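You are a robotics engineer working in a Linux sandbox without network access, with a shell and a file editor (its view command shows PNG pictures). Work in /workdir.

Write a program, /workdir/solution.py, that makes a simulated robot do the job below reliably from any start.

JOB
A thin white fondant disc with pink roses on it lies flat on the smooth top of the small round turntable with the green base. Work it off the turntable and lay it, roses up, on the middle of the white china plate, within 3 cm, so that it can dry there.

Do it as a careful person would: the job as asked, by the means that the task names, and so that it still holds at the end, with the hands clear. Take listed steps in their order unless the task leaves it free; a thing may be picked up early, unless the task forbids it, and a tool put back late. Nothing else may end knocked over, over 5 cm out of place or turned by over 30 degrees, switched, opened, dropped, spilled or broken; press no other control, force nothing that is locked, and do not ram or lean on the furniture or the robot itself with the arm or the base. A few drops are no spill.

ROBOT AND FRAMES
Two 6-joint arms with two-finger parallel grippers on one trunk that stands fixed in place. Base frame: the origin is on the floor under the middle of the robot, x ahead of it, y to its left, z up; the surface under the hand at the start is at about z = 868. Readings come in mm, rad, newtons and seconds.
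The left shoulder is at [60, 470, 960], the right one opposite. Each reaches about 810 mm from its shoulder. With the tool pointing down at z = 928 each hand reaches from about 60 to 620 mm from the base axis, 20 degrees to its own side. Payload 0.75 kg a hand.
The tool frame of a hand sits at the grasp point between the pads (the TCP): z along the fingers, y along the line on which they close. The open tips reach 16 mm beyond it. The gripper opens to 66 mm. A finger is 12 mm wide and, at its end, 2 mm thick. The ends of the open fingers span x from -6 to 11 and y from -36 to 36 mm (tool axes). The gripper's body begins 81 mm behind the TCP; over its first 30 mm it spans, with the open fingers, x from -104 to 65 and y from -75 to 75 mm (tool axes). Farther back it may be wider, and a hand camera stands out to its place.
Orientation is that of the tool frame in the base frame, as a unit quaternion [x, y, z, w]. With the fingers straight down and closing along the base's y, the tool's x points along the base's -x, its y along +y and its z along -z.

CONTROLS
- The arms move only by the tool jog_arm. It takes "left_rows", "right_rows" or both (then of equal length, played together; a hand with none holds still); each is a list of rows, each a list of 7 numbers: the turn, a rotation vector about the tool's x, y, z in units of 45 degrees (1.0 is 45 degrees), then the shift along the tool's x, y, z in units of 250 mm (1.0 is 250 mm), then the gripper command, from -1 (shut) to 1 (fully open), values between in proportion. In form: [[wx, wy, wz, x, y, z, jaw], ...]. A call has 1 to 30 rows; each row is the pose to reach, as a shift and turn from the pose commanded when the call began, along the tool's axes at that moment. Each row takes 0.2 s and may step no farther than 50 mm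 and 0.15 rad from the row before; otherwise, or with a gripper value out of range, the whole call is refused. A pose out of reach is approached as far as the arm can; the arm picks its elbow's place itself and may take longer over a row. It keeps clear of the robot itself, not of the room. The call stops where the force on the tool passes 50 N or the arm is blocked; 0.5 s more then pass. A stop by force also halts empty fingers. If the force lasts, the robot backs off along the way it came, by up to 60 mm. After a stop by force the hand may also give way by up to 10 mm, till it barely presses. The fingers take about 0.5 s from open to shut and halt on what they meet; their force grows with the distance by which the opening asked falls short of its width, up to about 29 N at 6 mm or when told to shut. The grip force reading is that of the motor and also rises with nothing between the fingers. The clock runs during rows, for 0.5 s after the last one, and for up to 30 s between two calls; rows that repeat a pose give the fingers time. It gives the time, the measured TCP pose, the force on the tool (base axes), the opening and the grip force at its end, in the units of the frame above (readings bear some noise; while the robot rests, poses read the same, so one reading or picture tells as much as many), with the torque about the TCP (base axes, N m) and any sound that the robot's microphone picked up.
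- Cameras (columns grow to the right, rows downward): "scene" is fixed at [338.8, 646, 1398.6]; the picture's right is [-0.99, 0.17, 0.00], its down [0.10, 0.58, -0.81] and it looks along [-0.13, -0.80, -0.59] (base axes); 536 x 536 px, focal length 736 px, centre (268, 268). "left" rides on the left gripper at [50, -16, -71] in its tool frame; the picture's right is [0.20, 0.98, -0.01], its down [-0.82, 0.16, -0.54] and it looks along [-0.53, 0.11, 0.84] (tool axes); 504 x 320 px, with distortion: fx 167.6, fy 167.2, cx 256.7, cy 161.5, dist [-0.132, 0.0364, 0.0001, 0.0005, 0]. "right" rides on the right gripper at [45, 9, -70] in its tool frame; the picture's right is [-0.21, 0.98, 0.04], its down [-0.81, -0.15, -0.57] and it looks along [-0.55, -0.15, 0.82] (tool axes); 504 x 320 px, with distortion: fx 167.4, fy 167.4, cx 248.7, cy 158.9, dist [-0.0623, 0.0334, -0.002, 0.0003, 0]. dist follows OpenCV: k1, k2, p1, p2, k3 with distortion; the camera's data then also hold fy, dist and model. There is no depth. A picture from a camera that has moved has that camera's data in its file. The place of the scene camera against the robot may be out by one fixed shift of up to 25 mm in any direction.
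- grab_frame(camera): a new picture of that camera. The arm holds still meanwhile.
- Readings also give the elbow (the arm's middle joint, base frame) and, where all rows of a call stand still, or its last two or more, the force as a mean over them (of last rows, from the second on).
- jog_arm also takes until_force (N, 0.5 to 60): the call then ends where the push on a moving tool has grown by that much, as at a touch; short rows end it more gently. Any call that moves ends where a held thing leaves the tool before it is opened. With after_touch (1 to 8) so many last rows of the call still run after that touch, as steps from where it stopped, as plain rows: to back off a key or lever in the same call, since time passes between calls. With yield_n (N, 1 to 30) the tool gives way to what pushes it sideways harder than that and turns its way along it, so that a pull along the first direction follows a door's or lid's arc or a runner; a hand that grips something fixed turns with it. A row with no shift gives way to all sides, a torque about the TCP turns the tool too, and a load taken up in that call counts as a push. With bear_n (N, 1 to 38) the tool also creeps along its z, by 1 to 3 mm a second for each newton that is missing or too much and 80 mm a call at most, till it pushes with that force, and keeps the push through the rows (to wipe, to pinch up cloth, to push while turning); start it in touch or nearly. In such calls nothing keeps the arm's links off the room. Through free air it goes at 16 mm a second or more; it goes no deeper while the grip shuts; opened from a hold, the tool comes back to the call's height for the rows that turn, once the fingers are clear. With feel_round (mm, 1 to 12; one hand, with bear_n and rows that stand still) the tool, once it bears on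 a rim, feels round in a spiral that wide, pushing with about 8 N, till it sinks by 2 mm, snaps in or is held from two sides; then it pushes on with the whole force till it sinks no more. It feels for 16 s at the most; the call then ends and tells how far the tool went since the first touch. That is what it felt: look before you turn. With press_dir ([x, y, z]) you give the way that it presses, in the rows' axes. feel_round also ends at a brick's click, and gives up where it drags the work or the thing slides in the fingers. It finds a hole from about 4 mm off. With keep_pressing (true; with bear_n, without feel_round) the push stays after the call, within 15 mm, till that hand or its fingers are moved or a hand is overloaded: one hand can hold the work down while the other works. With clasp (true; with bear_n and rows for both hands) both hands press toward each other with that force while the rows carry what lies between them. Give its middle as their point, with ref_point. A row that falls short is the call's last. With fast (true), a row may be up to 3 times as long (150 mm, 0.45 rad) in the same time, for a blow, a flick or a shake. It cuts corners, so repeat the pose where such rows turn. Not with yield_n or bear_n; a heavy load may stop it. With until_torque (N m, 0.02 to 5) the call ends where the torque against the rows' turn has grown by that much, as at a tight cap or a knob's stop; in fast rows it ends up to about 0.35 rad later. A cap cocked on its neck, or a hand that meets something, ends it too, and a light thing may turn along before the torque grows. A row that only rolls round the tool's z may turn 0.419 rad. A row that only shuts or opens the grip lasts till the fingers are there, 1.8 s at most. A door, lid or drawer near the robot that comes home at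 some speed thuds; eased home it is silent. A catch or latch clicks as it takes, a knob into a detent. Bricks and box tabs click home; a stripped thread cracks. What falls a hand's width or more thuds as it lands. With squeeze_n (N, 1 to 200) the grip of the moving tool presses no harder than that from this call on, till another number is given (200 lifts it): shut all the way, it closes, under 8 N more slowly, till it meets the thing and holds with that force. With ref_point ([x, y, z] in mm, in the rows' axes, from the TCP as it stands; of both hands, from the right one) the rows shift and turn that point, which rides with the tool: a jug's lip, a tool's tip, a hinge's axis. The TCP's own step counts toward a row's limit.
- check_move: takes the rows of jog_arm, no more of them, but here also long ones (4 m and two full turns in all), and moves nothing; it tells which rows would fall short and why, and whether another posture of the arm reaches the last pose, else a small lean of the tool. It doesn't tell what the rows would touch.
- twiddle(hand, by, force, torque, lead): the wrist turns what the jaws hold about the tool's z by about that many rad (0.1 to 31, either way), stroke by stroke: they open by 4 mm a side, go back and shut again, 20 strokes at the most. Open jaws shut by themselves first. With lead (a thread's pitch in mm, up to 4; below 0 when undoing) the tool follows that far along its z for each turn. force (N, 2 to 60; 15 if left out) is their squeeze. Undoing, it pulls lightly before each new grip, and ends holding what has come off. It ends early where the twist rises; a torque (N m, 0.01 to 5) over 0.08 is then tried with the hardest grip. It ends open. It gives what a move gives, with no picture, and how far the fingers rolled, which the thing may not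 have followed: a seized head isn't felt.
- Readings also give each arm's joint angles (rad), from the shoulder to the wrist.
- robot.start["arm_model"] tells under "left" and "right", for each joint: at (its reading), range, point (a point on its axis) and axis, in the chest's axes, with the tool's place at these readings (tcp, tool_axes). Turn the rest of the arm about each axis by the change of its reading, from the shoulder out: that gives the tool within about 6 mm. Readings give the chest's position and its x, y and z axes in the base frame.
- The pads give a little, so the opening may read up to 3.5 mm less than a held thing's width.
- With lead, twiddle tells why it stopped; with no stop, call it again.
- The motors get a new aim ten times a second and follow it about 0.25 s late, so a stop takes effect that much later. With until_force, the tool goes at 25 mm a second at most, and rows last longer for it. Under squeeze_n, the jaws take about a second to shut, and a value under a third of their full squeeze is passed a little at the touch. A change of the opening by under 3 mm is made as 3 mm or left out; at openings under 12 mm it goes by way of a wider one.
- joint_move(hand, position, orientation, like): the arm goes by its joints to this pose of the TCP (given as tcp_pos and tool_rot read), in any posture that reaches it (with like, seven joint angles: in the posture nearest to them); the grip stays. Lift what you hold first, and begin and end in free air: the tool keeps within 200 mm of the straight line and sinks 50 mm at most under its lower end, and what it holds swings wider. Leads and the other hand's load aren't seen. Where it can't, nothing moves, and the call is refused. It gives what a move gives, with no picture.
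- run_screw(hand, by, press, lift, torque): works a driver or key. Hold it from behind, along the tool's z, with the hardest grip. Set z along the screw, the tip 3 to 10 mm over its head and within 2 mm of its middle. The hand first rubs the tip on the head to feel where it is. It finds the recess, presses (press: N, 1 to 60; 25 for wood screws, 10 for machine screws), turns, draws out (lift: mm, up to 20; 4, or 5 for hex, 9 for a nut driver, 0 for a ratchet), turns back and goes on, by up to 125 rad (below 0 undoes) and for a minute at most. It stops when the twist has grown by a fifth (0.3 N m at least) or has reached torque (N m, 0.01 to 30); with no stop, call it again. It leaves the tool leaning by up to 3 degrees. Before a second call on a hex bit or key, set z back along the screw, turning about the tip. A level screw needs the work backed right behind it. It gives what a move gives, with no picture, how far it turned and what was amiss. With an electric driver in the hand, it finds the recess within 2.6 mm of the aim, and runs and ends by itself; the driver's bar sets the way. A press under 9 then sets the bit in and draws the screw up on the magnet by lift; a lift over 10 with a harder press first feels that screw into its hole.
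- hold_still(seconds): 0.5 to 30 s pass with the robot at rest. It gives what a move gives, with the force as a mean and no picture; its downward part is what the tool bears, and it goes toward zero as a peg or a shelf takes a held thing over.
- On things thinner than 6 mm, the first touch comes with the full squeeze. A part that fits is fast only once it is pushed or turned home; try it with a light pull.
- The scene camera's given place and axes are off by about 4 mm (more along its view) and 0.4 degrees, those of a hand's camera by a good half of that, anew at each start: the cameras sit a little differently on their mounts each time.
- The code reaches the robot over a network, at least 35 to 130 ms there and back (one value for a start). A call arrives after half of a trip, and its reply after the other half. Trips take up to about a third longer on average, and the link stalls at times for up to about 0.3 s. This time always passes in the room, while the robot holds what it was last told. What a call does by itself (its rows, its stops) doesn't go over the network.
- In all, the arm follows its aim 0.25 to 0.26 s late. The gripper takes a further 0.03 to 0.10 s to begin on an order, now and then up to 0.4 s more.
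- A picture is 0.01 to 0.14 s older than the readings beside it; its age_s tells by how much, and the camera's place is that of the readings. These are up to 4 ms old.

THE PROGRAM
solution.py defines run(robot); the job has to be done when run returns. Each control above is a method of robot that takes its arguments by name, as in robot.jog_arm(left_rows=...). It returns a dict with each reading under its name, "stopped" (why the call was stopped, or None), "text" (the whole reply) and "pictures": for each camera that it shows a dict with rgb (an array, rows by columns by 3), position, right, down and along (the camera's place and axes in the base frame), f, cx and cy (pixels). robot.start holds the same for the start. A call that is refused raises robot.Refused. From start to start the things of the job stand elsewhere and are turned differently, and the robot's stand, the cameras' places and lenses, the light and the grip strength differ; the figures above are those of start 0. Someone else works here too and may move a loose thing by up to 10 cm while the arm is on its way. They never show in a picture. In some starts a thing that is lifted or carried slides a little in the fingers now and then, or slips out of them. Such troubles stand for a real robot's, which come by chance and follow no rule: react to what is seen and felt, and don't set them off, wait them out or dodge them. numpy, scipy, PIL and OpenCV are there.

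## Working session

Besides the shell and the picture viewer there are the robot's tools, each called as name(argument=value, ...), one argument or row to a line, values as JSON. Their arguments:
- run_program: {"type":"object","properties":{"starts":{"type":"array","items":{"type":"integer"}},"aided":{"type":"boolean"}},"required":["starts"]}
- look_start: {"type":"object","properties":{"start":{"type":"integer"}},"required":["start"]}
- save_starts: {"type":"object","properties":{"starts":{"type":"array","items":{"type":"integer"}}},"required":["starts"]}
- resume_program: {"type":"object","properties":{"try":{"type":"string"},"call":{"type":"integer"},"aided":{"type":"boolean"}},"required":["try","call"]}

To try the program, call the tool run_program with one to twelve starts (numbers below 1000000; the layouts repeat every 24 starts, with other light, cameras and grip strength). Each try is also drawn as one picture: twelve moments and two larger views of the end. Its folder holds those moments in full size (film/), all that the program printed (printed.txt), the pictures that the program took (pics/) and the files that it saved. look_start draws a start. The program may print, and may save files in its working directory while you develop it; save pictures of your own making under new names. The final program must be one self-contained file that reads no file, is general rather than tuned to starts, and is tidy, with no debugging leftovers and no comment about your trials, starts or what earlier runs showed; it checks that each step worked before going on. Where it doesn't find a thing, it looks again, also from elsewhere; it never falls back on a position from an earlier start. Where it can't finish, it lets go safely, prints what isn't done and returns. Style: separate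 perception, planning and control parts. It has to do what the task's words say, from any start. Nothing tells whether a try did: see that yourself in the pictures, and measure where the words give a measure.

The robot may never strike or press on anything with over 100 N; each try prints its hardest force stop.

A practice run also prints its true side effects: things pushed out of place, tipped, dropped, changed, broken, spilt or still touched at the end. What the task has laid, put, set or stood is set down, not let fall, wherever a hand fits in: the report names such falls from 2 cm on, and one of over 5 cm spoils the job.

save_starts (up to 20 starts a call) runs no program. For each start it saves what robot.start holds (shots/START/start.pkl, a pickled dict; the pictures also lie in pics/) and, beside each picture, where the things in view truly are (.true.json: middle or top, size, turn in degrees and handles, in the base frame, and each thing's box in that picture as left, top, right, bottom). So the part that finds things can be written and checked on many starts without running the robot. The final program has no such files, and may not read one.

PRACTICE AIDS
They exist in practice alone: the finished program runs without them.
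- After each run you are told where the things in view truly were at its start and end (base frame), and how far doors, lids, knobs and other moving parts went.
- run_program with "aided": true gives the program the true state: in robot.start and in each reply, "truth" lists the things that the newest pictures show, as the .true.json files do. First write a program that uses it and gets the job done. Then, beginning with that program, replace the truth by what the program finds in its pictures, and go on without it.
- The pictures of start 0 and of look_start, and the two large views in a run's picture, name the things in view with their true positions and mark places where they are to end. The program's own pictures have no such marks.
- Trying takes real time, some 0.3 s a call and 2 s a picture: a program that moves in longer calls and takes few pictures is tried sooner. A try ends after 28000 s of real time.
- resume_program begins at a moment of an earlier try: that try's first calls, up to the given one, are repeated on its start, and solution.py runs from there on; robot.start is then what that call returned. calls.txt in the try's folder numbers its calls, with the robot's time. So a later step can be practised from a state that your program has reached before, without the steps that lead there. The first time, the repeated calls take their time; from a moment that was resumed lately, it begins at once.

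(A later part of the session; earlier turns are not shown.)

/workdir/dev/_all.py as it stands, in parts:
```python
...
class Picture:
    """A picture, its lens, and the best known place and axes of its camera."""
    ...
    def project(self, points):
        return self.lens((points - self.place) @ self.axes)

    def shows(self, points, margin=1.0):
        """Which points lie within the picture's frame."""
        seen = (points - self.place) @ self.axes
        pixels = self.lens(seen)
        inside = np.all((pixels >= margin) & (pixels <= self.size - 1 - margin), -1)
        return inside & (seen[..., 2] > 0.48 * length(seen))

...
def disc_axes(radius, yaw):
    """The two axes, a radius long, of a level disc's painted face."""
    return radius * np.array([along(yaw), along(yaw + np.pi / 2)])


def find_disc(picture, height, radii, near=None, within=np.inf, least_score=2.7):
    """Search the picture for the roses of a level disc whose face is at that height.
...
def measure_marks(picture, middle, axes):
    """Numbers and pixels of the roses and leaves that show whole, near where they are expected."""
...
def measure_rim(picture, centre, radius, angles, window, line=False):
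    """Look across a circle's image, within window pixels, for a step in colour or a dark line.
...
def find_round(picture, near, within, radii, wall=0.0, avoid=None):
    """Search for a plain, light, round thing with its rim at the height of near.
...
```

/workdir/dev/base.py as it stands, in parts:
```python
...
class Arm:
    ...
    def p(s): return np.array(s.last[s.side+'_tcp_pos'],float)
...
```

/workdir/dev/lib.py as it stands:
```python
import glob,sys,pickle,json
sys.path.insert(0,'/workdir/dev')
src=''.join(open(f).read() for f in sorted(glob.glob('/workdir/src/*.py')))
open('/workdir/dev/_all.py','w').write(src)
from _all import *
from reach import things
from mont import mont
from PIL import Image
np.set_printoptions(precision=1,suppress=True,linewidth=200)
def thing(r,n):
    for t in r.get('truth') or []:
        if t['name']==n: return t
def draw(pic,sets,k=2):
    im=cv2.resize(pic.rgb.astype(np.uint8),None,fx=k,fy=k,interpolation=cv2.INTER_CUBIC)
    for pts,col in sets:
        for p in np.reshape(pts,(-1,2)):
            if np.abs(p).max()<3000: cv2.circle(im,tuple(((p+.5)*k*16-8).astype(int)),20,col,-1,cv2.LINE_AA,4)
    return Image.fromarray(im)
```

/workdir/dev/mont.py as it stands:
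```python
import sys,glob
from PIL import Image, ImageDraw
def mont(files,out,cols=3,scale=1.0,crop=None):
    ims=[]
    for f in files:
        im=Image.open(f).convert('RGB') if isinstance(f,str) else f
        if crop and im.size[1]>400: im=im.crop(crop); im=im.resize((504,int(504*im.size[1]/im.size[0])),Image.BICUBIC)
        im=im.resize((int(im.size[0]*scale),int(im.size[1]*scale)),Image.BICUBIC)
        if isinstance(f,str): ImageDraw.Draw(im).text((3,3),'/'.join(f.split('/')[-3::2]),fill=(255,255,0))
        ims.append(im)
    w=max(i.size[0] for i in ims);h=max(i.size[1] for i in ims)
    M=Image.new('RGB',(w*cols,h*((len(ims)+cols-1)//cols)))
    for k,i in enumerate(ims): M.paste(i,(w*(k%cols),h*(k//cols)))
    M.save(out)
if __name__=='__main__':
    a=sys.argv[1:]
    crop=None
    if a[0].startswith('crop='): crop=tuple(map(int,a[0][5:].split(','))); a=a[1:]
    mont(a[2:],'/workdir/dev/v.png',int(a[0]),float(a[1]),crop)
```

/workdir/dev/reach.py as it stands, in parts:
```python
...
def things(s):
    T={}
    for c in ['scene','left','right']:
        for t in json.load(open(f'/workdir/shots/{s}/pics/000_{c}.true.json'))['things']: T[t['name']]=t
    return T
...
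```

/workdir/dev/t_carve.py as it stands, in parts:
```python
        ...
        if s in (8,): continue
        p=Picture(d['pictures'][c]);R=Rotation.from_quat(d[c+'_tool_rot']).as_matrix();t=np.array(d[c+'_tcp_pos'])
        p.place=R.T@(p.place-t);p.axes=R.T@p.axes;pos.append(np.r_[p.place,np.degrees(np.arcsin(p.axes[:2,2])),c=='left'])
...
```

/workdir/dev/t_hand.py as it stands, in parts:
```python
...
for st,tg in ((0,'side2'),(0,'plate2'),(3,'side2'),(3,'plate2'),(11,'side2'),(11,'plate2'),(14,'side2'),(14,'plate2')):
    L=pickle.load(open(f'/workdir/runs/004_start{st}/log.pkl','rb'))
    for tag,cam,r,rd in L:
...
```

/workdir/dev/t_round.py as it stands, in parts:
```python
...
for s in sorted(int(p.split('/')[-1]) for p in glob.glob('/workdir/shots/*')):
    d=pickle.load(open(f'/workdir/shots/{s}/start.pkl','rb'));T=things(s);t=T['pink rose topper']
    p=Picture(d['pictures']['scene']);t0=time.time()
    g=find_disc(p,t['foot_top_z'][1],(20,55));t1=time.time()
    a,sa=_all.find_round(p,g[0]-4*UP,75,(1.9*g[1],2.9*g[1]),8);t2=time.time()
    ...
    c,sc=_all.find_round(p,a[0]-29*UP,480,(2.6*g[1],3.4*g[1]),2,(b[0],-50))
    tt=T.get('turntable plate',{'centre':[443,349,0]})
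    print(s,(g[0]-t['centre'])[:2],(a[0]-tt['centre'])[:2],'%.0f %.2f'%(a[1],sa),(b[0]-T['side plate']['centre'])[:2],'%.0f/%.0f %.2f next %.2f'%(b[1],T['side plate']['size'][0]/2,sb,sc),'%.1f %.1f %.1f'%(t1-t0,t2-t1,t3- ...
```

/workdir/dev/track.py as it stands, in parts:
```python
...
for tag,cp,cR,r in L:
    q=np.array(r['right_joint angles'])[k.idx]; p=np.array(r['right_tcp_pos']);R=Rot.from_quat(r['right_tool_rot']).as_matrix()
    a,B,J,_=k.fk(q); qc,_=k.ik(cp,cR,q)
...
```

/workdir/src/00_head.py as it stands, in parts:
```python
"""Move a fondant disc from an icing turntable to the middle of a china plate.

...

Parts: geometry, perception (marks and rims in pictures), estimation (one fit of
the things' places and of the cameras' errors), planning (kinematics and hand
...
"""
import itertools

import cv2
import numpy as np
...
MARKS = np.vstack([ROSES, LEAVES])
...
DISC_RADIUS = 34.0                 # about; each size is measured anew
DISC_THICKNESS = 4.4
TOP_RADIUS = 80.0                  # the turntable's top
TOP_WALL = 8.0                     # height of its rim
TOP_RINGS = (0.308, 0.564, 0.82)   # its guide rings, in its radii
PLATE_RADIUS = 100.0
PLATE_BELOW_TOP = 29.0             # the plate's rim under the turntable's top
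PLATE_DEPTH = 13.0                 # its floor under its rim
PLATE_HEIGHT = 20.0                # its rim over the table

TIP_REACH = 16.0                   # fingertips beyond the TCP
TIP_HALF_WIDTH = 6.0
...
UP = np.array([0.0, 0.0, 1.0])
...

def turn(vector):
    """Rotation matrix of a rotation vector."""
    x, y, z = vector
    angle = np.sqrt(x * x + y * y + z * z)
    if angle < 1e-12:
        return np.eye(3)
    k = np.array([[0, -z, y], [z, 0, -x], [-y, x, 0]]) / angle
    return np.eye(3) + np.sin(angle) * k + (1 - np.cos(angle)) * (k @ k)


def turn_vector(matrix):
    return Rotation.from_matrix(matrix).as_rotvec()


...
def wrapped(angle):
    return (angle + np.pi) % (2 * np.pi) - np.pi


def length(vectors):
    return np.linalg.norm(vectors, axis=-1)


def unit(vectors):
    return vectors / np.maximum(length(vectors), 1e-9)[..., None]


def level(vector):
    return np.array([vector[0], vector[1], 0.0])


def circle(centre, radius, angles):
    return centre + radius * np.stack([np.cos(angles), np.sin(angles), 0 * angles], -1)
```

View /workdir/dev/v.png

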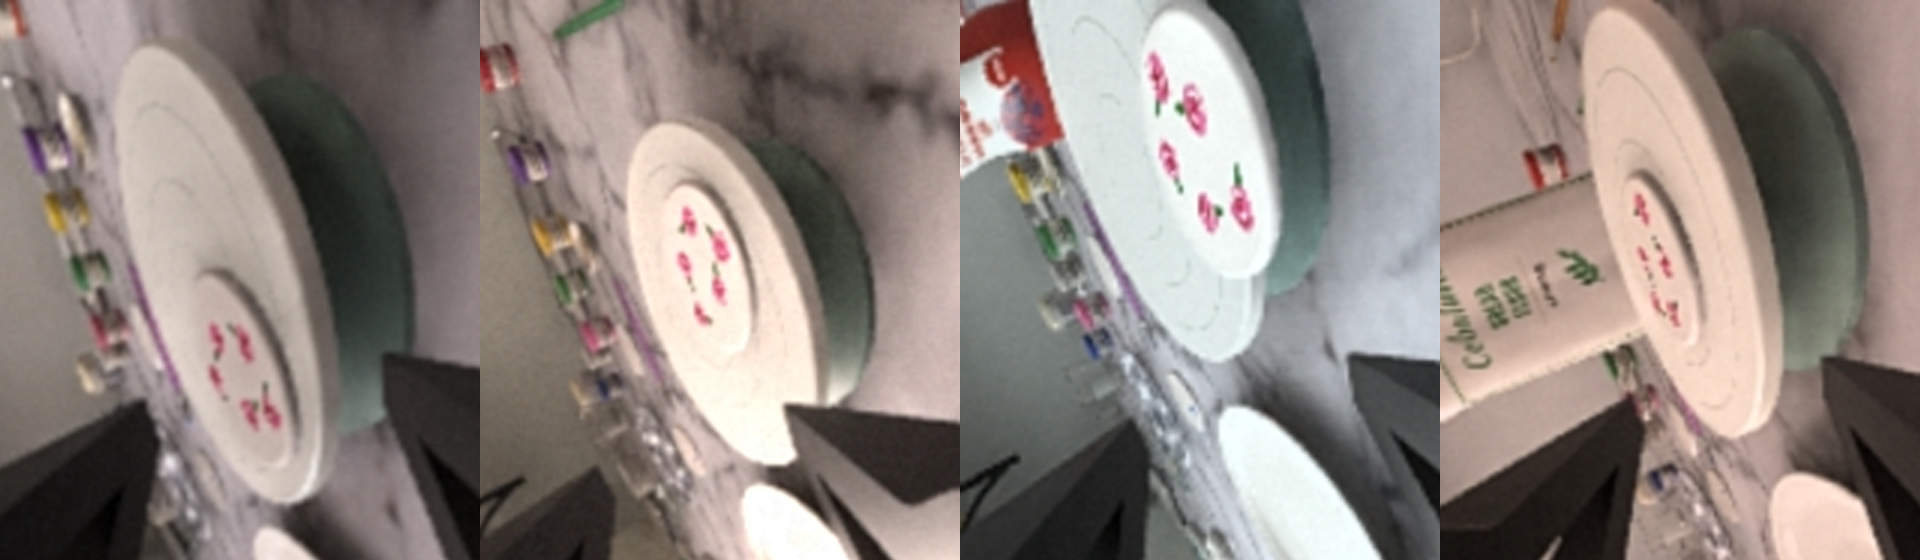

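```bash
cd /workdir && python3 - <<'E'
s=open('src/00_head.py').read()
s=s.replace("import itertools\n","import itertools\nfrom collections import namedtuple\n")
s=s.replace('''def turn(vector):
    """Rotation matrix of a rotation vector."""''','''Pose = namedtuple("Pose", "place axes")   # of a hand: the point between its fingertips


def turn(vector):
    """Rotation matrix of a rotation vector."""''')
s=s.rstrip('\n')+'''


def between(start, end, share):
    """The pose at that share of the straight way from one pose to another."""
    return Pose(start.place + share * (end.place - start.place),
                turn(share * turn_vector(end.axes @ start.axes.T)) @ start.axes)


def separation(start, end):
    """The distance and the angle between two poses."""
    return length(end.place - start.place), length(turn_vector(end.axes @ start.axes.T))


class Linkage:
    """The kinematics of one arm, from the model that the robot gives."""

    def __init__(self, start, side):
        model, chest = start["arm_model"][side], np.array(start["chest position"], float)
        self.joints = np.flatnonzero(length(np.array(model["axis"])) > 0.5)
        self.zero = np.array(model["at"])[self.joints]
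        self.lowest, self.highest = np.array(model["range"])[self.joints].T
        self.points = np.array(model["point"])[self.joints] + chest
        self.hinges = unit(np.array(model["axis"])[self.joints])
        self.shoulder = self.points[1]
        axes = Rotation.from_matrix(np.transpose(model["tool_axes"])).as_matrix()
        self.hand = Pose(model["tcp"] + chest + TIP_REACH * axes[:, 2], axes)

    def forward(self, angles):
        """The hand's pose, and a point and the axis of each joint."""
        axes, shift, points, hinges = np.eye(3), np.zeros(3), [], []
        for point, hinge, angle in zip(self.points, self.hinges, angles - self.zero):
            points.append(axes @ point + shift)
            hinges.append(axes @ hinge)
            axes = axes @ turn(hinge * angle)
            shift = points[-1] - axes @ point
        pose = Pose(axes @ self.hand.place + shift, axes @ self.hand.axes)
        return pose, np.array(points), np.array(hinges)

    def pose(self, angles):
        return self.forward(angles)[0]

    def angles_for(self, pose, near):
        """The joint angles next to near that give the pose, or None."""
        angles, lever = near, 200.0
        for _ in range(25):
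            now, points, hinges = self.forward(angles)
            miss = np.r_[pose.place - now.place, lever * turn_vector(pose.axes @ now.axes.T)]
            if length(miss) < 0.03:
                return angles
            slopes = np.vstack([np.cross(hinges, now.place - points).T, lever * hinges.T])
            step = np.linalg.solve(slopes.T @ slopes + 9 * np.eye(len(angles)), slopes.T @ miss)
            angles = np.clip(angles + step * min(1, 0.4 / np.abs(step).max()),
                             self.lowest, self.highest)
        return None


'''
open('src/00_head.py','w').write(s)
E
cat > src/20_est.py <<'E'
# ---------------------------------------------------------------------------
# Estimation
# ---------------------------------------------------------------------------

class Belief:
    """A Gaussian over named groups of numbers, kept by an iterated Kalman filter."""

    def __init__(self, **groups):
        self.slices, means, spreads = {}, [], []
        for name, (mean, spread) in groups.items():
            self.slices[name] = slice(len(means), len(means) + len(spread))
            means.extend(np.broadcast_to(mean, len(spread)))
            spreads.extend(spread)
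        self.mean = np.array(means, float)
        self.cov = np.diag(np.square(spreads, dtype=float))

    def __getitem__(self, name):
        return self.mean[self.slices[name]]

    def loosen(self, name, spread):
        part = self.slices[name]
        self.cov[part, part] += np.diag(np.square(np.broadcast_to(spread, len(self[name]))))

    def fit(self, misses, prior=None, outlier=2.0):
        """Make misses(), given in standard deviations, small; returns how unlikely that was.

        prior, (mean, cov), is the belief before this evidence; the present one if left out.
        """
        prior_mean, prior_cov = prior or (self.mean.copy(), self.cov)
        firmness = np.linalg.inv(prior_cov)
        for _ in range(2):
            start, slopes = misses(), []
            for index in range(len(self.mean)):
                self.mean[index] += 1e-5
                slopes.append((misses() - start) / 1e-5)
                self.mean[index] -= 1e-5
            slopes, weights = np.array(slopes), np.ones(len(start))
            for _ in range(6):
                total = firmness + (slopes * weights) @ slopes.T
                step = np.linalg.solve(total, firmness @ (prior_mean - self.mean)
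                                       - slopes @ (weights * start))
                weights = 1 / (1 + ((start + step @ slopes) / outlier) ** 2)
            self.mean += step
        self.cov = np.linalg.inv(total)
        return (self.mean - prior_mean) @ firmness @ (self.mean - prior_mean)


def first_sight(picture, height):
    """The disc, the turntable's top and the plate as one picture shows them, or None.

    height is a first guess at the disc's; the disc's usual size then gives its distance.
    """
    disc = find_disc(picture, height, DISC_RADIUS * np.array([0.6, 1.5]))
    if disc is None:
        return None
    face = picture.place + (disc[0] - picture.place) * DISC_RADIUS / disc[1]
    top = find_round(picture, face - DISC_THICKNESS * UP, 75,
                     DISC_RADIUS * np.array([1.9, 2.9]), TOP_WALL)
    if top is None:
        return None
    plate = find_round(picture, top[0] - PLATE_BELOW_TOP * UP, 480,
                       DISC_RADIUS * np.array([2.6, 3.4]), PLATE_WALL, avoid=top)
    return plate and ((face, disc[2]), top, plate)


class Survey:
    """Where the things and the working hand truly are, as all pictures so far tell it.

    The disc rests on the turntable's "top", on the "plate" or on the "table".
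    """

    def __init__(self, sight, linkage, angles):
        (face, yaw), top, plate = sight
        self.linkage, self.angles = linkage, angles
        self.rest = "top"
        self.belief = Belief(
            top=([*top[0], top[1]], [80, 80, 80, 10]),
            plate=([*plate[0], plate[1]], [80, 80, 80, 10]),
            disc=([face[0], face[1], DISC_THICKNESS, yaw], [80, 80, 0.3, 0.2]),
            disc_radius=(DISC_RADIUS, [2.5]),
            scene_shift=(0, [12, 12, 12]), scene_twist=(0, [0.005] * 3),
            joints=(0, [0.02, 0.02, 0.02, 0.035, 0.035, 0.035]),
            shift=(0, [30, 30, 30]), twist=(0, [0.015] * 3), mount=(0, [1.6] * 3))
        read = linkage.pose(angles).place
        self.belief.fit(lambda: np.r_[(self.hand(angles).place - read) / 6,
                                      (self.top[2] - self.plate[2] - PLATE_BELOW_TOP) / 5])

    top = property(lambda self: self.belief["top"][:3].copy())
    top_radius = property(lambda self: self.belief["top"][3])
    plate = property(lambda self: self.belief["plate"][:3].copy())
    plate_radius = property(lambda self: self.belief["plate"][3])
    disc_radius = property(lambda self: self.belief["disc_radius"][0])

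    @property
    def disc(self):
        """The middle of the disc's painted face."""
        return self.belief["disc"][:3] + self.height(self.rest) * UP

    @property
    def overhang(self):
        return length(level(self.disc - self.top)) + self.disc_radius - self.top_radius

    def height(self, rest):
        if rest == "top":
            return self.top[2]
        return self.plate[2] - (PLATE_DEPTH if rest == "plate" else PLATE_HEIGHT)

    def rest_under(self, point):
        if length(level(point - self.top)) < self.top_radius:
            return "top"
        return "plate" if length(level(point - self.plate)) < self.plate_radius else "table"

    def hand(self, angles):
        """The hand's true pose at these joint readings."""
        pose = self.linkage.pose(angles + self.belief["joints"])
        return Pose(pose.place + self.belief["shift"], pose.axes @ turn(self.belief["twist"]))

    def angles_for(self, pose, near):
        """The joint readings next to near at which the hand truly has the pose, or None."""
        pose = Pose(pose.place - self.belief["shift"], pose.axes @ turn(-self.belief["twist"]))
        angles = self.linkage.angles_for(pose, near + self.belief["joints"])
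        return None if angles is None else angles - self.belief["joints"]

    def note_touch(self, angles, gap):
        """The fingertips stand on what the disc rests on."""
        self.belief.fit(lambda: np.array(
            [(fingertips(self.hand(angles), gap)[:, 2].min() - self.height(self.rest)) / 0.2]),
            outlier=np.inf)

    def note_push(self, shift):
        """The disc should have slid that far, and what it rests on may have stirred."""
        self.belief["disc"][:2] += shift[:2]
        self.belief.loosen("disc", [10, 10, 0, 0.3])
        if self.rest != "table":
            self.belief.loosen(self.rest, [1, 1, 0, 0])

    def see_from_scene(self, picture):
        """Take in a picture of the scene camera; tells whether it shows the disc."""
        place, axes = picture.place, picture.axes

        def aim():
            picture.place = place + self.belief["scene_shift"]
            picture.axes = turn(self.belief["scene_twist"]) @ axes

        aim()
        for name, wall in (("top", TOP_WALL), ("plate", PLATE_WALL)):
            thing = self.belief[name]
            found = find_round(picture, thing[:3], 130, (thing[3], thing[3]), wall)
            moved = found is not None and length(found[0] - thing[:3]) > 7
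            if moved:
                thing[:3] = found[0]
            self.belief.loosen(name, [20, 20, 0, 0] if moved else [0.3, 0.3, 0, 0])
        return self._see(picture, aim, (3, 2))

    def see_from_hand(self, picture, angles):
        """Take in a picture of the hand's camera; tells whether it shows the disc."""
        read = self.linkage.pose(angles)
        place, axes = read.axes.T @ (picture.place - read.place), read.axes.T @ picture.axes

        def aim():
            hand = self.hand(angles)
            picture.place = hand.place + hand.axes @ (place + self.belief["mount"])
            picture.axes = hand.axes @ axes

        distance, angle = separation(self.linkage.pose(self.angles), read)
        self.belief.loosen("shift", 0.7 + 0.008 * distance + 4 * angle)
        self.belief.loosen("twist", 0.003 + 0.00002 * distance + 0.01 * angle)
        self.angles = angles
        aim()
        return self._see(picture, aim, (8, 4, 2))

    def _see(self, picture, aim, windows):
        """Fit the disc's marks first, then the rims too, sought within ever narrower windows."""
        marks, rims = (np.zeros(0, int), np.zeros((0, 2))), []

        def misses():
            aim()
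            parts = [(picture.project(self.disc + MARKS[marks[0]] @ self._disc_axes())
                      - marks[1]).ravel() / 0.5]
            for name, share, (angles, pixels, normals) in rims:
                thing = self.belief[name]
                expected = picture.project(circle(thing[:3], share * thing[3], angles))
                parts.append(((expected - pixels) * normals).sum(1) / RIM_NOISE[name])
            return np.concatenate(parts)

        belief = self.belief
        prior = belief.mean.copy(), belief.cov
        rest, found = self._find_disc(picture)
        if found:
            middle, radius, yaw = found
            marks = measure_marks(picture, middle, disc_axes(radius, yaw))
            turned = abs(wrapped(yaw - belief["disc"][3])) > 0.5
            if rest != self.rest or turned or belief.fit(misses, prior, outlier=10) > 25:
                belief.mean, belief.cov = prior
                belief["disc"][:] = middle[0], middle[1], DISC_THICKNESS, yaw
                belief.loosen("disc", [30, 30, 0, 0.5])
                self.rest, prior = rest, (belief.mean.copy(), belief.cov)
                belief.fit(misses, prior, outlier=10)
        for window in windows:
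            aim()
            if len(marks[0]) >= 3:
                marks = measure_marks(picture, self.disc, self._disc_axes())
            rims = self._measure_rims(picture, window)
            belief.fit(misses, prior, outlier=1.0)
        aim()
        return found is not None

    def _disc_axes(self):
        return disc_axes(self.disc_radius, self.belief["disc"][3])

    def _find_disc(self, picture):
        """What the disc rests on and its match in the picture, or twice None."""
        for rest in sorted(("top", "plate", "table"), key=lambda name: name != self.rest):
            found = find_disc(picture, self.height(rest) + DISC_THICKNESS,
                              self.disc_radius * np.array([0.82, 1.2]),
                              least_score=2.7 if rest == self.rest else 3.8)
            if found and self.rest_under(found[0]) == rest:
                return rest, found
        return None, None

    def _measure_rims(self, picture, window):
        """The plate's rim, the far rim of the turntable's top and, when near, its guide rings."""
        rings = TOP_RINGS if window < 5 and length(picture.place - self.top) < 300 else ()
        rims = []
        for name, share in [("plate", 1), ("top", 1)] + [("top", ring) for ring in rings]:
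            centre, radius = self.belief[name][:3], share * self.belief[name][3]
            angles = np.linspace(0, 2 * np.pi, int(72 * share), endpoint=False)
            points = circle(centre, radius, angles)
            usable = length((points - self.disc)[:, :2]) > self.disc_radius + 10
            if name == "top" and share == 1:
                usable &= ((points - picture.place) * unit(points - centre)).sum(1) > -8
            rims.append((name, share,
                         measure_rim(picture, centre, radius, angles[usable], window, share < 1)))
        return rims


E
python3 - <<'E'
s=open('/workdir/src/00_head.py').read()
s=s.replace("PLATE_RADIUS = 100.0\n","PLATE_WALL = 2.0                   # thickness of the plate's rim\n")
s=s.replace("TOP_RADIUS = 80.0                  # the turntable's top\nTOP_WALL = 8.0                     # height of its rim\n","TOP_WALL = 8.0                     # thickness of the turntable's top\n")
s=s.replace("PLATE_HEIGHT = 20.0                # its rim over the table\n","PLATE_HEIGHT = 20.0                # its rim over the table\nRIM_NOISE = {\"top\": 0.8, \"plate\": 1.5}   # pixels\n")
s=s.replace('''class Linkage:''','''def fingertips(pose, gap):
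    """The four corners of the fingers' ends."""
    corners = itertools.product((-TIP_HALF_WIDTH, TIP_HALF_WIDTH), (-gap / 2 - 1, gap / 2 + 1), [0])
    return pose.place + np.array(list(corners)) @ pose.axes.T


class Linkage:''')
open('/workdir/src/00_head.py','w').write(s)
E
cat > dev/t_est.py <<'E'
from lib import *
import time
for st in (0,3,5,8,11,14):
    L=pickle.load(open(f'/workdir/runs/004_start{st}/log.pkl','rb'))
    S=pickle.load(open(f'/workdir/shots/{st}/start.pkl','rb'));T=things(st)
    side=[c for _,c,_,_ in L if c!='scene'][0]
    lk=Linkage(S,side)
    def ang(r):
        R=Rotation.from_quat(r[side+'_tool_rot']).as_matrix()
        return lk.angles_for(Pose(np.array(r[side+'_tcp_pos'])+16*R[:,2],R),np.array(r[side+'_joint angles'])[lk.joints])
    sv=Survey(first_sight(Picture(S['pictures']['scene']),900),lk,ang(S))
    def rep(tag,cam,ok,q,t):
        d=T['pink rose topper'];top=np.array([*T['turntable plate']['centre'][:2],d['centre'][2]-2.2]);p=T['side plate'];pl=np.array([*p['centre'][:2],p['foot_top_z'][1]])
        e=sv.top-top
        print(st,'%-6s %-5s'%(tag,cam),int(ok),'top',e,'R%.1f'%(sv.top_radius-T['icing turntable']['size'][0]*0.592),'disc',(sv.disc-d['centre']-e)[:2],'r%.3f'%(sv.disc_radius/(d['size'][0]/2*0.99)),'plate',sv.plate-pl-e,'R%.1f'%(sv.plate_radius-np.mean(p['size'][:2])/2),'dtip',sv.hand(q).place-lk.pose(q).place-e,'%.2fs'%(time.time()-t))
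    t=time.time();rep('start','scene',sv.see_from_scene(Picture(S['pictures']['scene'])),ang(S),t)
    for tag,cam,r,rd in L:
        for x in r['truth']: T[x['name']]=x
        pic=Picture(r['pictures'][cam]);t=time.time()
        ok=sv.see_from_scene(pic) if cam=='scene' else sv.see_from_hand(pic,ang(rd))
        rep(tag,cam,ok,ang(rd),t)
E
cd dev && python3 t_est.py
```

```text
0 start  scene 1 top [-3.3 46.  15.4] R-4.0 disc [ 2.2 -1.1] r0.956 plate [  3.1 -18.5  -2.2] R-5.1 dtip [  3.3 -46.  -15.4] 0.22s
0 high   right 1 top [-2.9  4.7  3.7] R-0.4 disc [ 0.3 -0.4] r0.998 plate [ 0.2 -1.9  1.4] R-1.2 dtip [ 3.7 -2.4 -6.8] 0.19s
0 high   scene 1 top [-3.5  5.3  3.5] R-0.4 disc [ 0.5 -0.7] r0.998 plate [ 0.3 -2.5  1.6] R-1.3 dtip [ 4.1 -2.8 -6.7] 0.22s
0 high2  right 1 top [-2.   2.4  0.8] R0.3 disc [-0.2 -0. ] r1.007 plate [-0.6 -0.7  0.1] R0.0 dtip [ 1.5 -0.1 -3.7] 0.16s
0 mid    right 1 top [-1.4  1.4 -0.1] R0.6 disc [-0.4  0.1] r1.010 plate [-1.  -0.1 -0.7] R0.6 dtip [ 1.7 -1.5 -3. ] 0.17s
0 low    right 0 top [-1.2  1.2 -0.2] R0.6 disc [-0.5  0.2] r1.010 plate [-1.1  0.  -0.8] R0.7 dtip [ 1.4 -1.2 -2.6] 0.10s
0 low2   right 0 top [-1.   1.  -0.6] R0.7 disc [-0.6  0.2] r1.011 plate [-1.2  0.5 -0.8] R0.8 dtip [ 1.2 -1.5 -1.9] 0.07s
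0 low3   right 0 top [-0.9  0.9 -0.7] R0.8 disc [-0.6  0.2] r1.012 plate [-1.2  0.6 -0.8] R0.9 dtip [ 1.9 -1.4 -2.6] 0.12s
0 low4   right 1 top [-0.5  0.4 -1.4] R1.0 disc [-0.8  0.2] r1.016 plate [-1.5  1.5 -1. ] R1.3 dtip [ 3.4 -1.9 -2.7] 0.15s
0 low4   scene 1 top [-0.7  0.5 -1.5] R1.0 disc [-0.6  0.2] r1.016 plate [-1.4  1.3 -0.9] R1.3 dtip [ 3.5 -1.9 -2.7] 0.22s
0 side1  right 1 top [-0.8  0.7 -1.5] R1.0 disc [-0.6  0.1] r1.016 plate [-1.3  1.4 -0.7] R1.2 dtip [ 6.9 -3.4 -0.1] 0.17s
0 side1  scene 1 top [-1.1  0.8 -1.5] R1.0 disc [-0.5 -0. ] r1.016 plate [-1.2  1.3 -0.6] R1.2 dtip [ 7.  -3.4 -0.1] 0.22s
0 side2  right 1 top [-0.9  0.8 -1.7] R1.1 disc [-0.5 -0.1] r1.017 plate [-1.2  1.4 -0.5] R1.2 dtip [ 7.7 -3.   1.1] 0.18s
0 side2  scene 1 top [-1.1  0.9 -1.8] R1.1 disc [-0.4 -0.1] r1.017 plate [-1.1  1.3 -0.4] R1.2 dtip [ 7.8 -3.   1.1] 0.22s
0 plate1 right 0 top [-1.1  1.  -1.7] R1.0 disc [-0.4 -0.1] r1.016 plate [-1.1  1.2 -0.4] R1.1 dtip [ 4.7 -2.4 -5.2] 0.07s
0 plate1 scene 1 top [-1.2  1.1 -1.8] R1.0 disc [-0.3 -0.2] r1.017 plate [-1.   1.1 -0.3] R1.1 dtip [ 4.8 -2.4 -5.2] 0.22s
0 plate2 right 0 top [-1.2  1.1 -1.9] R1.1 disc [-0.3 -0.2] r1.017 plate [-1.   1.2 -0.3] R1.1 dtip [ 5.4 -2.2 -5. ] 0.07s
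0 plate2 scene 1 top [-1.2  1.2 -1.9] R1.1 disc [-0.3 -0.3] r1.017 plate [-1.1  1.1 -0.3] R1.1 dtip [ 5.5 -2.3 -4.9] 0.22s
3 start  scene 1 top [ -8.5  23.7 -42.2] R5.7 disc [-1.6 -1.9] r1.074 plate [-6.  15.6 -4.2] R6.5 dtip [  8.5 -23.7  42.2] 0.22s
3 high   right 1 top [-3.   3.3 -3.9] R2.2 disc [-1.1 -0.6] r1.022 plate [-2.   1.8 -0.1] R1.6 dtip [ 4.3 -0.9  0.8] 0.18s
3 high   scene 1 top [-2.9  3.5 -4.2] R2.3 disc [-1.1 -0.7] r1.024 plate [-1.8  1.9  0.2] R1.6 dtip [ 4.3 -1.   1.1] 0.22s
3 high2  right 1 top [-2.9  3.1 -3.5] R2.1 disc [-1.1 -0.6] r1.021 plate [-1.8  1.6 -0.1] R1.4 dtip [ 4.3 -1.1  0.6] 0.19s
3 mid    right 1 top [-3.   2.9 -2.9] R1.9 disc [-1.1 -0.5] r1.016 plate [-1.7  1.2 -0. ] R1.2 dtip [ 4.9 -0.2  0.2] 0.19s
3 low    right 1 top [-3.1  2.7 -2.5] R1.8 disc [-1.  -0.5] r1.013 plate [-1.6  0.9 -0. ] R1.0 dtip [ 5.   0.1 -0.2] 0.19s
3 low2   right 0 top [-2.9  2.7 -2.4] R1.8 disc [-1.1 -0.4] r1.013 plate [-1.5  0.5  0.4] R0.9 dtip [4.8 0.4 0.1] 0.14s
3 low3   right 1 top [-3.   2.9 -1.8] R1.6 disc [1.9 0.5] r1.009 plate [-1.8  0.6  0.1] R0.9 dtip [ 5.3  0.7 -1. ] 0.18s
3 low4   right 1 top [-3.   3.1 -2. ] R1.6 disc [3.  1.4] r1.009 plate [-2.   0.9 -0.3] R1.0 dtip [ 5.9  0.6 -1. ] 0.15s
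3 low4   scene 1 top [-3.1  2.9 -1.9] R1.6 disc [-0.6 -0.5] r1.010 plate [-1.9  0.9 -0.3] R1.0 dtip [ 6.   0.7 -1. ] 0.23s
3 side1  right 1 top [-3.1  2.9 -1.8] R1.6 disc [-0.6 -0.5] r1.010 plate [-1.9  1.  -0.3] R1.0 dtip [1.7 7.5 5.8] 0.18s
3 side1  scene 1 top [-3.   2.9 -1.8] R1.6 disc [-0.7 -0.5] r1.010 plate [-2.   1.1 -0.3] R1.0 dtip [1.7 7.5 5.8] 0.22s
3 side2  right 1 top [-3.   3.1 -1.6] R1.6 disc [-0.6 -0.5] r1.010 plate [-2.1  0.8 -0.2] R1.1 dtip [1.9 8.7 5. ] 0.19s
3 side2  scene 1 top [-2.9  3.1 -1.6] R1.6 disc [-0.7 -0.5] r1.010 plate [-2.1  0.8 -0.2] R1.1 dtip [1.9 8.7 5. ] 0.22s
3 plate1 right 0 top [-2.8  3.1 -1.8] R1.6 disc [-0.7 -0.5] r1.011 plate [-2.1  0.8 -0.2] R1.1 dtip [0.2 3.5 1.1] 0.12s
3 plate1 scene 1 top [-2.7  3.  -1.7] R1.6 disc [-0.7 -0.4] r1.011 plate [-2.1  0.9 -0.2] R1.1 dtip [0.2 3.6 1.1] 0.22s
3 plate2 right 0 top [-2.7  2.9 -1.5] R1.5 disc [-0.7 -0.4] r1.010 plate [-2.   0.6 -0.1] R1.0 dtip [0.1 4.6 0.9] 0.07s
3 plate2 scene 1 top [-2.7  2.9 -1.5] R1.5 disc [-0.7 -0.4] r1.010 plate [-2.1  0.6 -0.1] R1.0 dtip [0.  4.6 0.9] 0.22s
5 start  scene 1 top [-2.2  1.6  0.2] R0.4 disc [-0.2 -0.1] r0.998 plate [-1.6 -3.7  3.7] R-0.7 dtip [ 2.2 -1.6 -0.2] 0.24s
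5 high   right 1 top [-2.2 -1.6  2.5] R0.2 disc [-0.1 -0.2] r1.000 plate [-0.6 -3.3  2.2] R-1.0 dtip [ 4.   5.2 -0.2] 0.19s
5 high   scene 1 top [-2.4 -1.8  2.6] R0.1 disc [-0.1 -0.2] r0.998 plate [-0.5 -3.4  2.2] R-1.2 dtip [ 4.1  5.2 -0.3] 0.23s
5 high2  right 1 top [ 0.8 -0.2 -0.7] R0.8 disc [0.1 0.2] r1.010 plate [-0.4 -1.2  1.6] R-0.3 dtip [3.5 6.7 1.1] 0.18s
5 mid    right 1 top [ 1.2  1.3 -3.2] R1.3 disc [0.3 0.4] r1.015 plate [-0.3  0.2  1. ] R0.2 dtip [2.4 6.2 2.4] 0.20s
5 low    right 1 top [ 1.3  1.6 -3.7] R1.3 disc [0.3 0.3] r1.019 plate [0.1 1.1 0.2] R0.4 dtip [1.7 6.5 2.4] 0.22s
5 low2   right 0 top [ 1.5  2.6 -4.6] R1.5 disc [0.2 0.4] r1.022 plate [0.  1.4 0.3] R0.5 dtip [0.3 6.4 2.6] 0.13s
5 low3   right 0 top [37.2 18.5 -5.2] R1.6 disc [1.2 1.4] r1.022 plate [-35.7 -13.7  -0.3] R0.7 dtip [-33.9  -8.4   3.4] 0.16s
5 low4   right 0 top [73.4 41.8 -6.1] R1.9 disc [5.2 4.4] r1.026 plate [-71.7 -36.   -0.4] R1.0 dtip [-68.2 -30.9   2.7] 0.22s
5 low4   scene 0 top [73.2 42.6 -6.1] R1.9 disc [5.2 3.5] r1.025 plate [-71.7 -36.7  -0.5] R1.0 dtip [-68.2 -31.8   2.7] 0.40s
5 side1  right 1 top [77.9 42.6 -6.8] R2.0 disc [-66.9 -23. ] r1.026 plate [-72.7 -35.7  -0.9] R1.2 dtip [-71.1  -9.   -1.7] 0.21s
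5 side1  scene 1 top [ 3.9  1.6 -7.1] R2.0 disc [-0.1  1. ] r1.026 plate [ 1.   5.  -0.8] R1.1 dtip [ 2.6 31.9 -1.7] 0.25s
5 side2  right 1 top [ 1.9  4.9 -5.9] R1.8 disc [ 2.4 14.3] r1.021 plate [ 1.7  6.4 -3.2] R1.6 dtip [ 3.5 30.4 -5.6] 0.21s
5 side2  scene 1 top [ 1.6  4.5 -6.1] R1.8 disc [0.5 0.1] r1.021 plate [ 1.7  6.6 -3.2] R1.5 dtip [ 3.7 30.6 -5.7] 0.25s
5 plate1 right 0 top [-0.4  2.5 -5.2] R1.5 disc [0.6 0.1] r1.018 plate [ 1.7  5.8 -3.2] R1.2 dtip [-3.  25.7 -4.8] 0.08s
5 plate1 scene 1 top [-0.6  2.3 -5.5] R1.5 disc [0.5 0.2] r1.018 plate [ 1.6  6.  -3.2] R1.2 dtip [-3.1 25.9 -4.8] 0.23s
5 plate2 right 0 top [-0.2  3.1 -6.3] R1.7 disc [0.4 0.2] r1.020 plate [ 1.9  7.  -3.5] R1.5 dtip [-4.8 26.4 -2.6] 0.07s
5 plate2 scene 1 top [-0.4  3.  -6.4] R1.7 disc [0.4 0.3] r1.020 plate [ 1.9  7.  -3.5] R1.5 dtip [-4.8 26.5 -2.6] 0.23sTraceback (most recent call last):
  File "/workdir/dev/t_est.py", line 16, in <module>
    t=time.time();rep('start','scene',sv.see_from_scene(Picture(S['pictures']['scene'])),ang(S),t)
                  ~~~^^^^^^^^^^^^^^^^^^^^^^^^^^^^^^^^^^^^^^^^^^^^^^^^^^^^^^^^^^^^^^^^^^^^^^^^^^^^^
  File "/workdir/dev/t_est.py", line 13, in rep
    d=T['pink rose topper'];top=np.array([*T['turntable plate']['centre'][:2],d['centre'][2]-2.2]);p=T['side plate'];pl=np.array([*p['centre'][:2],p['foot_top_z'][1]])
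                                           ~^^^^^^^^^^^^^^^^^^^
KeyError: 'turntable plate'
```

```bash
cd /workdir/dev && sed -i "s/np.array(\[\*T\['turntable plate'\]\['centre'\]/np.array([*(T.get('turntable plate') or T['icing turntable'])['centre']/; s/for st in (0,3,5,8,11,14)/for st in map(int,sys.argv[1:])/" t_est.py && python3 t_est.py 8 11 14 | grep -v "[0-9h] *scene"
```

```text
Traceback (most recent call last):
  File "/workdir/dev/t_est.py", line 16, in <module>
    t=time.time();rep('start','scene',sv.see_from_scene(Picture(S['pictures']['scene'])),ang(S),t)
                  ~~~^^^^^^^^^^^^^^^^^^^^^^^^^^^^^^^^^^^^^^^^^^^^^^^^^^^^^^^^^^^^^^^^^^^^^^^^^^^^^
  File "/workdir/dev/t_est.py", line 13, in rep
    d=T['pink rose topper'];top=np.array([*(T.get('turntable plate') or T['icing turntable'])['centre'][:2],d['centre'][2]-2.2]);p=T['side plate'];pl=np.array([*p['centre'][:2],p['foot_top_z'][1]])
                                                                        ~^^^^^^^^^^^^^^^^^^^
KeyError: 'icing turntable'
```

```bash
cd /workdir/dev && python3 - <<'E'
s=open('t_est.py').read()
s=s.replace("    side=[c","    for _,_,r,_ in L:\n        for x in r['truth']: T.setdefault(x['name'],x)\n    side=[c")
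open('t_est.py','w').write(s)
E
python3 t_est.py 8 11 14 | grep -v "[0-9h] *scene"
```

```text
8 start  scene 1 top [13.3 19.4 10. ] R-1.9 disc [-0.  -0.8] r0.973 plate [ -0.6 -10.1   1.8] R-3.0 dtip [-13.3 -19.4 -10. ] 0.25s
8 high   left  1 top [11.3 21.9 24.2] R-2.7 disc [ 0.2 -0.8] r0.966 plate [ -0.1 -12.6   2.7] R-4.0 dtip [ -5.8 -19.3 -27.5] 0.17s
8 high2  left  1 top [12.5 22.9 25.5] R-2.8 disc [-13.8 -36.6] r0.963 plate [  0.2 -13.1   3.6] R-4.3 dtip [ -3.5 -18.  -29.4] 0.18s
8 mid    left  1 top [12.8 22.2 25. ] R-2.7 disc [-14.1 -37.1] r0.964 plate [  0.4 -12.5   4. ] R-4.2 dtip [ -4.9 -18.2 -28.6] 0.17s
8 low    left  0 top [12.3 23.6 25.4] R-2.8 disc [-13.8 -36.9] r0.963 plate [  0.4 -12.9   3.9] R-4.3 dtip [ -3.2 -18.  -27.8] 0.28s
8 low2   left  0 top [13.3 24.7 26.5] R-3.0 disc [-13.8 -36.9] r0.961 plate [  0.6 -13.7   4.4] R-4.6 dtip [ -2.1 -16.2 -28.5] 0.11s
8 low3   left  0 top [14.3 23.  25.6] R-2.7 disc [ -9.1 -47.9] r0.964 plate [ -0.3 -12.6   4.4] R-4.3 dtip [ -2.5 -17.1 -27.4] 0.24s
8 low4   left  0 top [13.3 23.7 26. ] R-2.7 disc [ 32.9 -62.7] r0.963 plate [  0.7 -11.9   6.8] R-4.7 dtip [ -2.7 -18.  -29. ] 0.26s
8 side1  left  0 top [11.  25.8 25.3] R-2.9 disc [ 1.5 -2.7] r0.965 plate [  0.9 -12.3   7. ] R-4.8 dtip [  5.5 -19.5 -35. ] 0.27s
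8 side2  left  0 top [11.2 28.1 26.6] R-3.3 disc [ 2.  -3.1] r0.962 plate [  1.2 -13.9   8. ] R-5.4 dtip [  6.1 -21.  -36.7] 0.20s
8 plate1 left  0 top [10.5 27.9 26.1] R-3.2 disc [ 2.  -3.1] r0.964 plate [  1.1 -13.8   8. ] R-5.3 dtip [  3.9 -24.1 -33.6] 0.11s
8 plate2 left  0 top [10.6 28.4 26.4] R-3.3 disc [ 2.1 -3.2] r0.963 plate [  1.  -14.2   8.1] R-5.4 dtip [  5.4 -24.1 -33.9] 0.08s
11 start  scene 1 top [-26.8  -1.7 -49.5] R6.1 disc [-1.5 -2.1] r1.069 plate [-7.7 14.4 -5.2] R7.1 dtip [26.8  1.7 49.5] 0.25s
11 high   right 1 top [-6.1 -5.6 -2.7] R1.0 disc [ 0.2 -0.1] r1.006 plate [-1.7  0.2 -1.6] R0.7 dtip [3.  8.3 5.8] 0.20s
11 high2  right 1 top [-5.6 -5.4 -4.5] R1.4 disc [ 0.  -0.3] r1.013 plate [-1.4  0.6 -0.6] R1.0 dtip [1.8 7.9 6.3] 0.20s
11 mid    right 1 top [-5.7 -4.8 -4.1] R1.4 disc [-0.  -0.2] r1.013 plate [-1.   0.3 -0.1] R0.8 dtip [0.3 9.6 6.9] 0.21s
11 low    right 1 top [-5.6 -4.9 -4.7] R1.6 disc [-2.1 -4.1] r1.017 plate [-0.8  0.6  0.6] R0.9 dtip [-0.8  9.6  6.9] 0.20s
11 low2   right 0 top [-5.9 -4.5 -4.6] R1.6 disc [-23.1 -49. ] r1.017 plate [-0.8  0.7  0.5] R0.9 dtip [-1.3  9.7  7. ] 0.12s
11 low3   right 1 top [-4.6 -4.5 -4.6] R1.6 disc [-1.4  0.3] r1.017 plate [-1.6  0.6  0.8] R0.9 dtip [-1.1 11.5  5.8] 0.20s
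11 low4   right 1 top [-4.6 -4.4 -4.8] R1.7 disc [-2.  -0.3] r1.018 plate [-1.6  0.8  0.8] R1.0 dtip [-1.1 13.   5.6] 0.21s
11 side1  right 1 top [-4.9 -3.9 -4.5] R1.8 disc [-1.7  0. ] r1.019 plate [-1.1  0.6  1.1] R0.9 dtip [-16.4  31.    9.6] 0.20s
11 side2  right 1 top [-5.2 -3.3 -4.1] R1.7 disc [-1.6 -0.3] r1.018 plate [-1.4  0.8  0.6] R1.0 dtip [-18.4  31.9   8.5] 0.20s
11 plate1 right 0 top [-5.2 -2.8 -4.3] R1.7 disc [-1.6 -0.5] r1.018 plate [-1.5  1.1  0.4] R1.0 dtip [-17.3  18.5  10. ] 0.07s
11 plate2 right 0 top [-5.2 -2.6 -4.5] R1.8 disc [-1.6 -0.6] r1.019 plate [-1.6  1.3  0.3] R1.1 dtip [-19.3  19.8   9.5] 0.07s
14 start  scene 1 top [  6.  -16.    0.5] R-1.2 disc [-0.3 -0.3] r0.985 plate [ 1.7 -9.1  3.8] R-4.0 dtip [-6.  16.  -0.5] 0.25s
14 high   right 1 top [-1.5 -6.2  2.3] R-0.7 disc [ 0.1 -0.5] r0.986 plate [ 1.5 -7.7  3.5] R-3.2 dtip [ 0.7 -1.  -1.6] 0.19s
14 high2  right 1 top [-2.2 -4.2 -2.7] R0.6 disc [ 0.  -0.3] r1.003 plate [ 1.4 -4.6  3.8] R-1.7 dtip [-0.8  1.6  1.8] 0.19s
14 mid    right 1 top [-2.5 -3.9 -5.7] R1.3 disc [-0.  -0.2] r1.013 plate [ 1.  -2.6  3.4] R-0.8 dtip [-0.6  0.4  4.6] 0.20s
14 low    right 1 top [-2.6 -4.2 -7.4] R1.7 disc [-0.  -0.2] r1.020 plate [ 0.8 -1.6  3.2] R-0.3 dtip [-1.5  1.   6. ] 0.20s
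14 low2   right 0 top [-2.5 -4.  -7. ] R1.7 disc [-0.1 -0.1] r1.020 plate [ 0.9 -1.7  3.3] R-0.4 dtip [-1.5  1.7  6.3] 0.13s
14 low3   right 1 top [-2.3 -3.3 -7.8] R2.1 disc [2.7 0.8] r1.024 plate [ 0.6 -0.7  3.2] R0.1 dtip [2.1 1.3 5. ] 0.19s
14 low4   right 1 top [-1.9 -2.9 -6.6] R1.8 disc [2.7 0.8] r1.021 plate [ 0.6 -1.3  2.9] R-0.1 dtip [1.7 0.6 4.7] 0.19s
14 side1  right 1 top [-1.7 -3.1 -6.7] R1.7 disc [-0.5  0.3] r1.018 plate [ 0.4 -1.3  2.2] R-0.2 dtip [-0.2  7.6  9.2] 0.20s
14 side2  right 1 top [-1.4 -3.  -7.3] R1.7 disc [-0.5  0.2] r1.018 plate [ 0.3 -1.1  1.9] R-0.2 dtip [-0.   8.7 10. ] 0.17s
14 plate1 right 0 top [-1.2 -2.6 -7.6] R1.8 disc [-0.6  0.2] r1.018 plate [ 0.3 -0.9  1.9] R-0.2 dtip [-1.8  7.  11.5] 0.08s
14 plate2 right 0 top [-1.2 -3.1 -7.5] R1.8 disc [-0.7  0.3] r1.018 plate [ 0.3 -1.1  1.9] R-0.2 dtip [-0.4  8.  10.3] 0.08s
```

```bash
cd /workdir/dev && cat >> lib.py <<'E'
def overlay(sv,pic,k=2,extra=()):
    an=np.linspace(0,2*np.pi,40,endpoint=False)
    def P(x): x=x[pic.shows(x)]; return pic.project(x)
    return draw(pic,[(P(circle(sv.top,sv.top_radius,an)),(0,0,255)),(P(circle(sv.plate,sv.plate_radius,an)),(0,160,0)),(P(circle(sv.disc,sv.disc_radius,an[::2])),(255,120,0)),(P(sv.disc+MARKS@sv._disc_axes()),(0,255,255))]+[(P(np.reshape(e,(-1,3))),(255,0,0)) for e in extra],k)
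E
python3 - <<'E'
s=open('t_est.py').read()
s=s.replace("import time\n","import time\nims=[]\n")+"        ims.append(overlay(sv,pic,1)); print('   ',T['pink rose topper']['centre'],T['turntable plate']['centre'])\nmont(ims[:12],'v.png',3)\n"
open('t_est2.py','w').write(s)
E
python3 t_est2.py 8 | head -22
```

```text
8 start  scene 1 top [13.3 19.4 10. ] R-1.9 disc [-0.  -0.8] r0.973 plate [ -0.6 -10.1   1.8] R-3.0 dtip [-13.3 -19.4 -10. ] 0.26s
8 high   left  1 top [11.3 21.9 24.2] R-2.7 disc [ 0.2 -0.8] r0.966 plate [ -0.1 -12.6   2.7] R-4.0 dtip [ -5.8 -19.3 -27.5] 0.17s
    [429.0, 368.0, 1016.0] [444.0, 349.0, 1008.0]
8 high   scene 1 top [11.3 22.3 23.8] R-2.6 disc [ 0.2 -1. ] r0.965 plate [ -0.3 -12.8   2.7] R-3.9 dtip [ -5.9 -19.4 -27.3] 0.24s
    [429.0, 368.0, 1016.0] [444.0, 349.0, 1008.0]
8 high2  left  1 top [12.5 22.9 25.5] R-2.8 disc [-13.8 -36.6] r0.963 plate [  0.2 -13.1   3.6] R-4.3 dtip [ -3.5 -18.  -29.4] 0.18s
    [429.0, 368.0, 1016.0] [444.0, 349.0, 1008.0]
8 mid    left  1 top [12.8 22.2 25. ] R-2.7 disc [-14.1 -37.1] r0.964 plate [  0.4 -12.5   4. ] R-4.2 dtip [ -4.9 -18.2 -28.6] 0.17s
    [429.0, 368.0, 1016.0] [444.0, 349.0, 1008.0]
8 low    left  0 top [12.3 23.6 25.4] R-2.8 disc [-13.8 -36.9] r0.963 plate [  0.4 -12.9   3.9] R-4.3 dtip [ -3.2 -18.  -27.8] 0.29s
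    [429.0, 368.0, 1016.0] [444.0, 349.0, 1008.0]
8 low2   left  0 top [13.3 24.7 26.5] R-3.0 disc [-13.8 -36.9] r0.961 plate [  0.6 -13.7   4.4] R-4.6 dtip [ -2.1 -16.2 -28.5] 0.11s
    [429.0, 368.0, 1016.0] [444.0, 349.0, 1008.0]
8 low3   left  0 top [14.3 23.  25.6] R-2.7 disc [ -9.1 -47.9] r0.964 plate [ -0.3 -12.6   4.4] R-4.3 dtip [ -2.5 -17.1 -27.4] 0.25s
    [423.0, 379.0, 1016.0] [443.0, 349.0, 1008.0]
8 low4   left  0 top [13.3 23.7 26. ] R-2.7 disc [ 32.9 -62.7] r0.963 plate [  0.7 -11.9   6.8] R-4.7 dtip [ -2.7 -18.  -29. ] 0.27s
    [381.0, 394.0, 1016.0] [443.0, 349.0, 1008.0]
8 low4   scene 1 top [13.  24.  25.8] R-2.8 disc [ 1.5 -2.7] r0.966 plate [  0.7 -12.1   6.8] R-4.6 dtip [ -2.6 -18.1 -29.1] 0.25s
    [381.0, 394.0, 1016.0] [443.0, 349.0, 1008.0]
8 side1  left  0 top [11.  25.8 25.3] R-2.9 disc [ 1.5 -2.7] r0.965 plate [  0.9 -12.3   7. ] R-4.8 dtip [  5.5 -19.5 -35. ] 0.28s
    [381.0, 394.0, 1016.0] [443.0, 349.0, 1008.0]
8 side1  scene 1 top [10.9 26.  25.2] R-2.9 disc [ 1.7 -2.8] r0.967 plate [  1.  -12.5   7. ] R-4.8 dtip [  5.6 -19.6 -35. ] 0.24s
```

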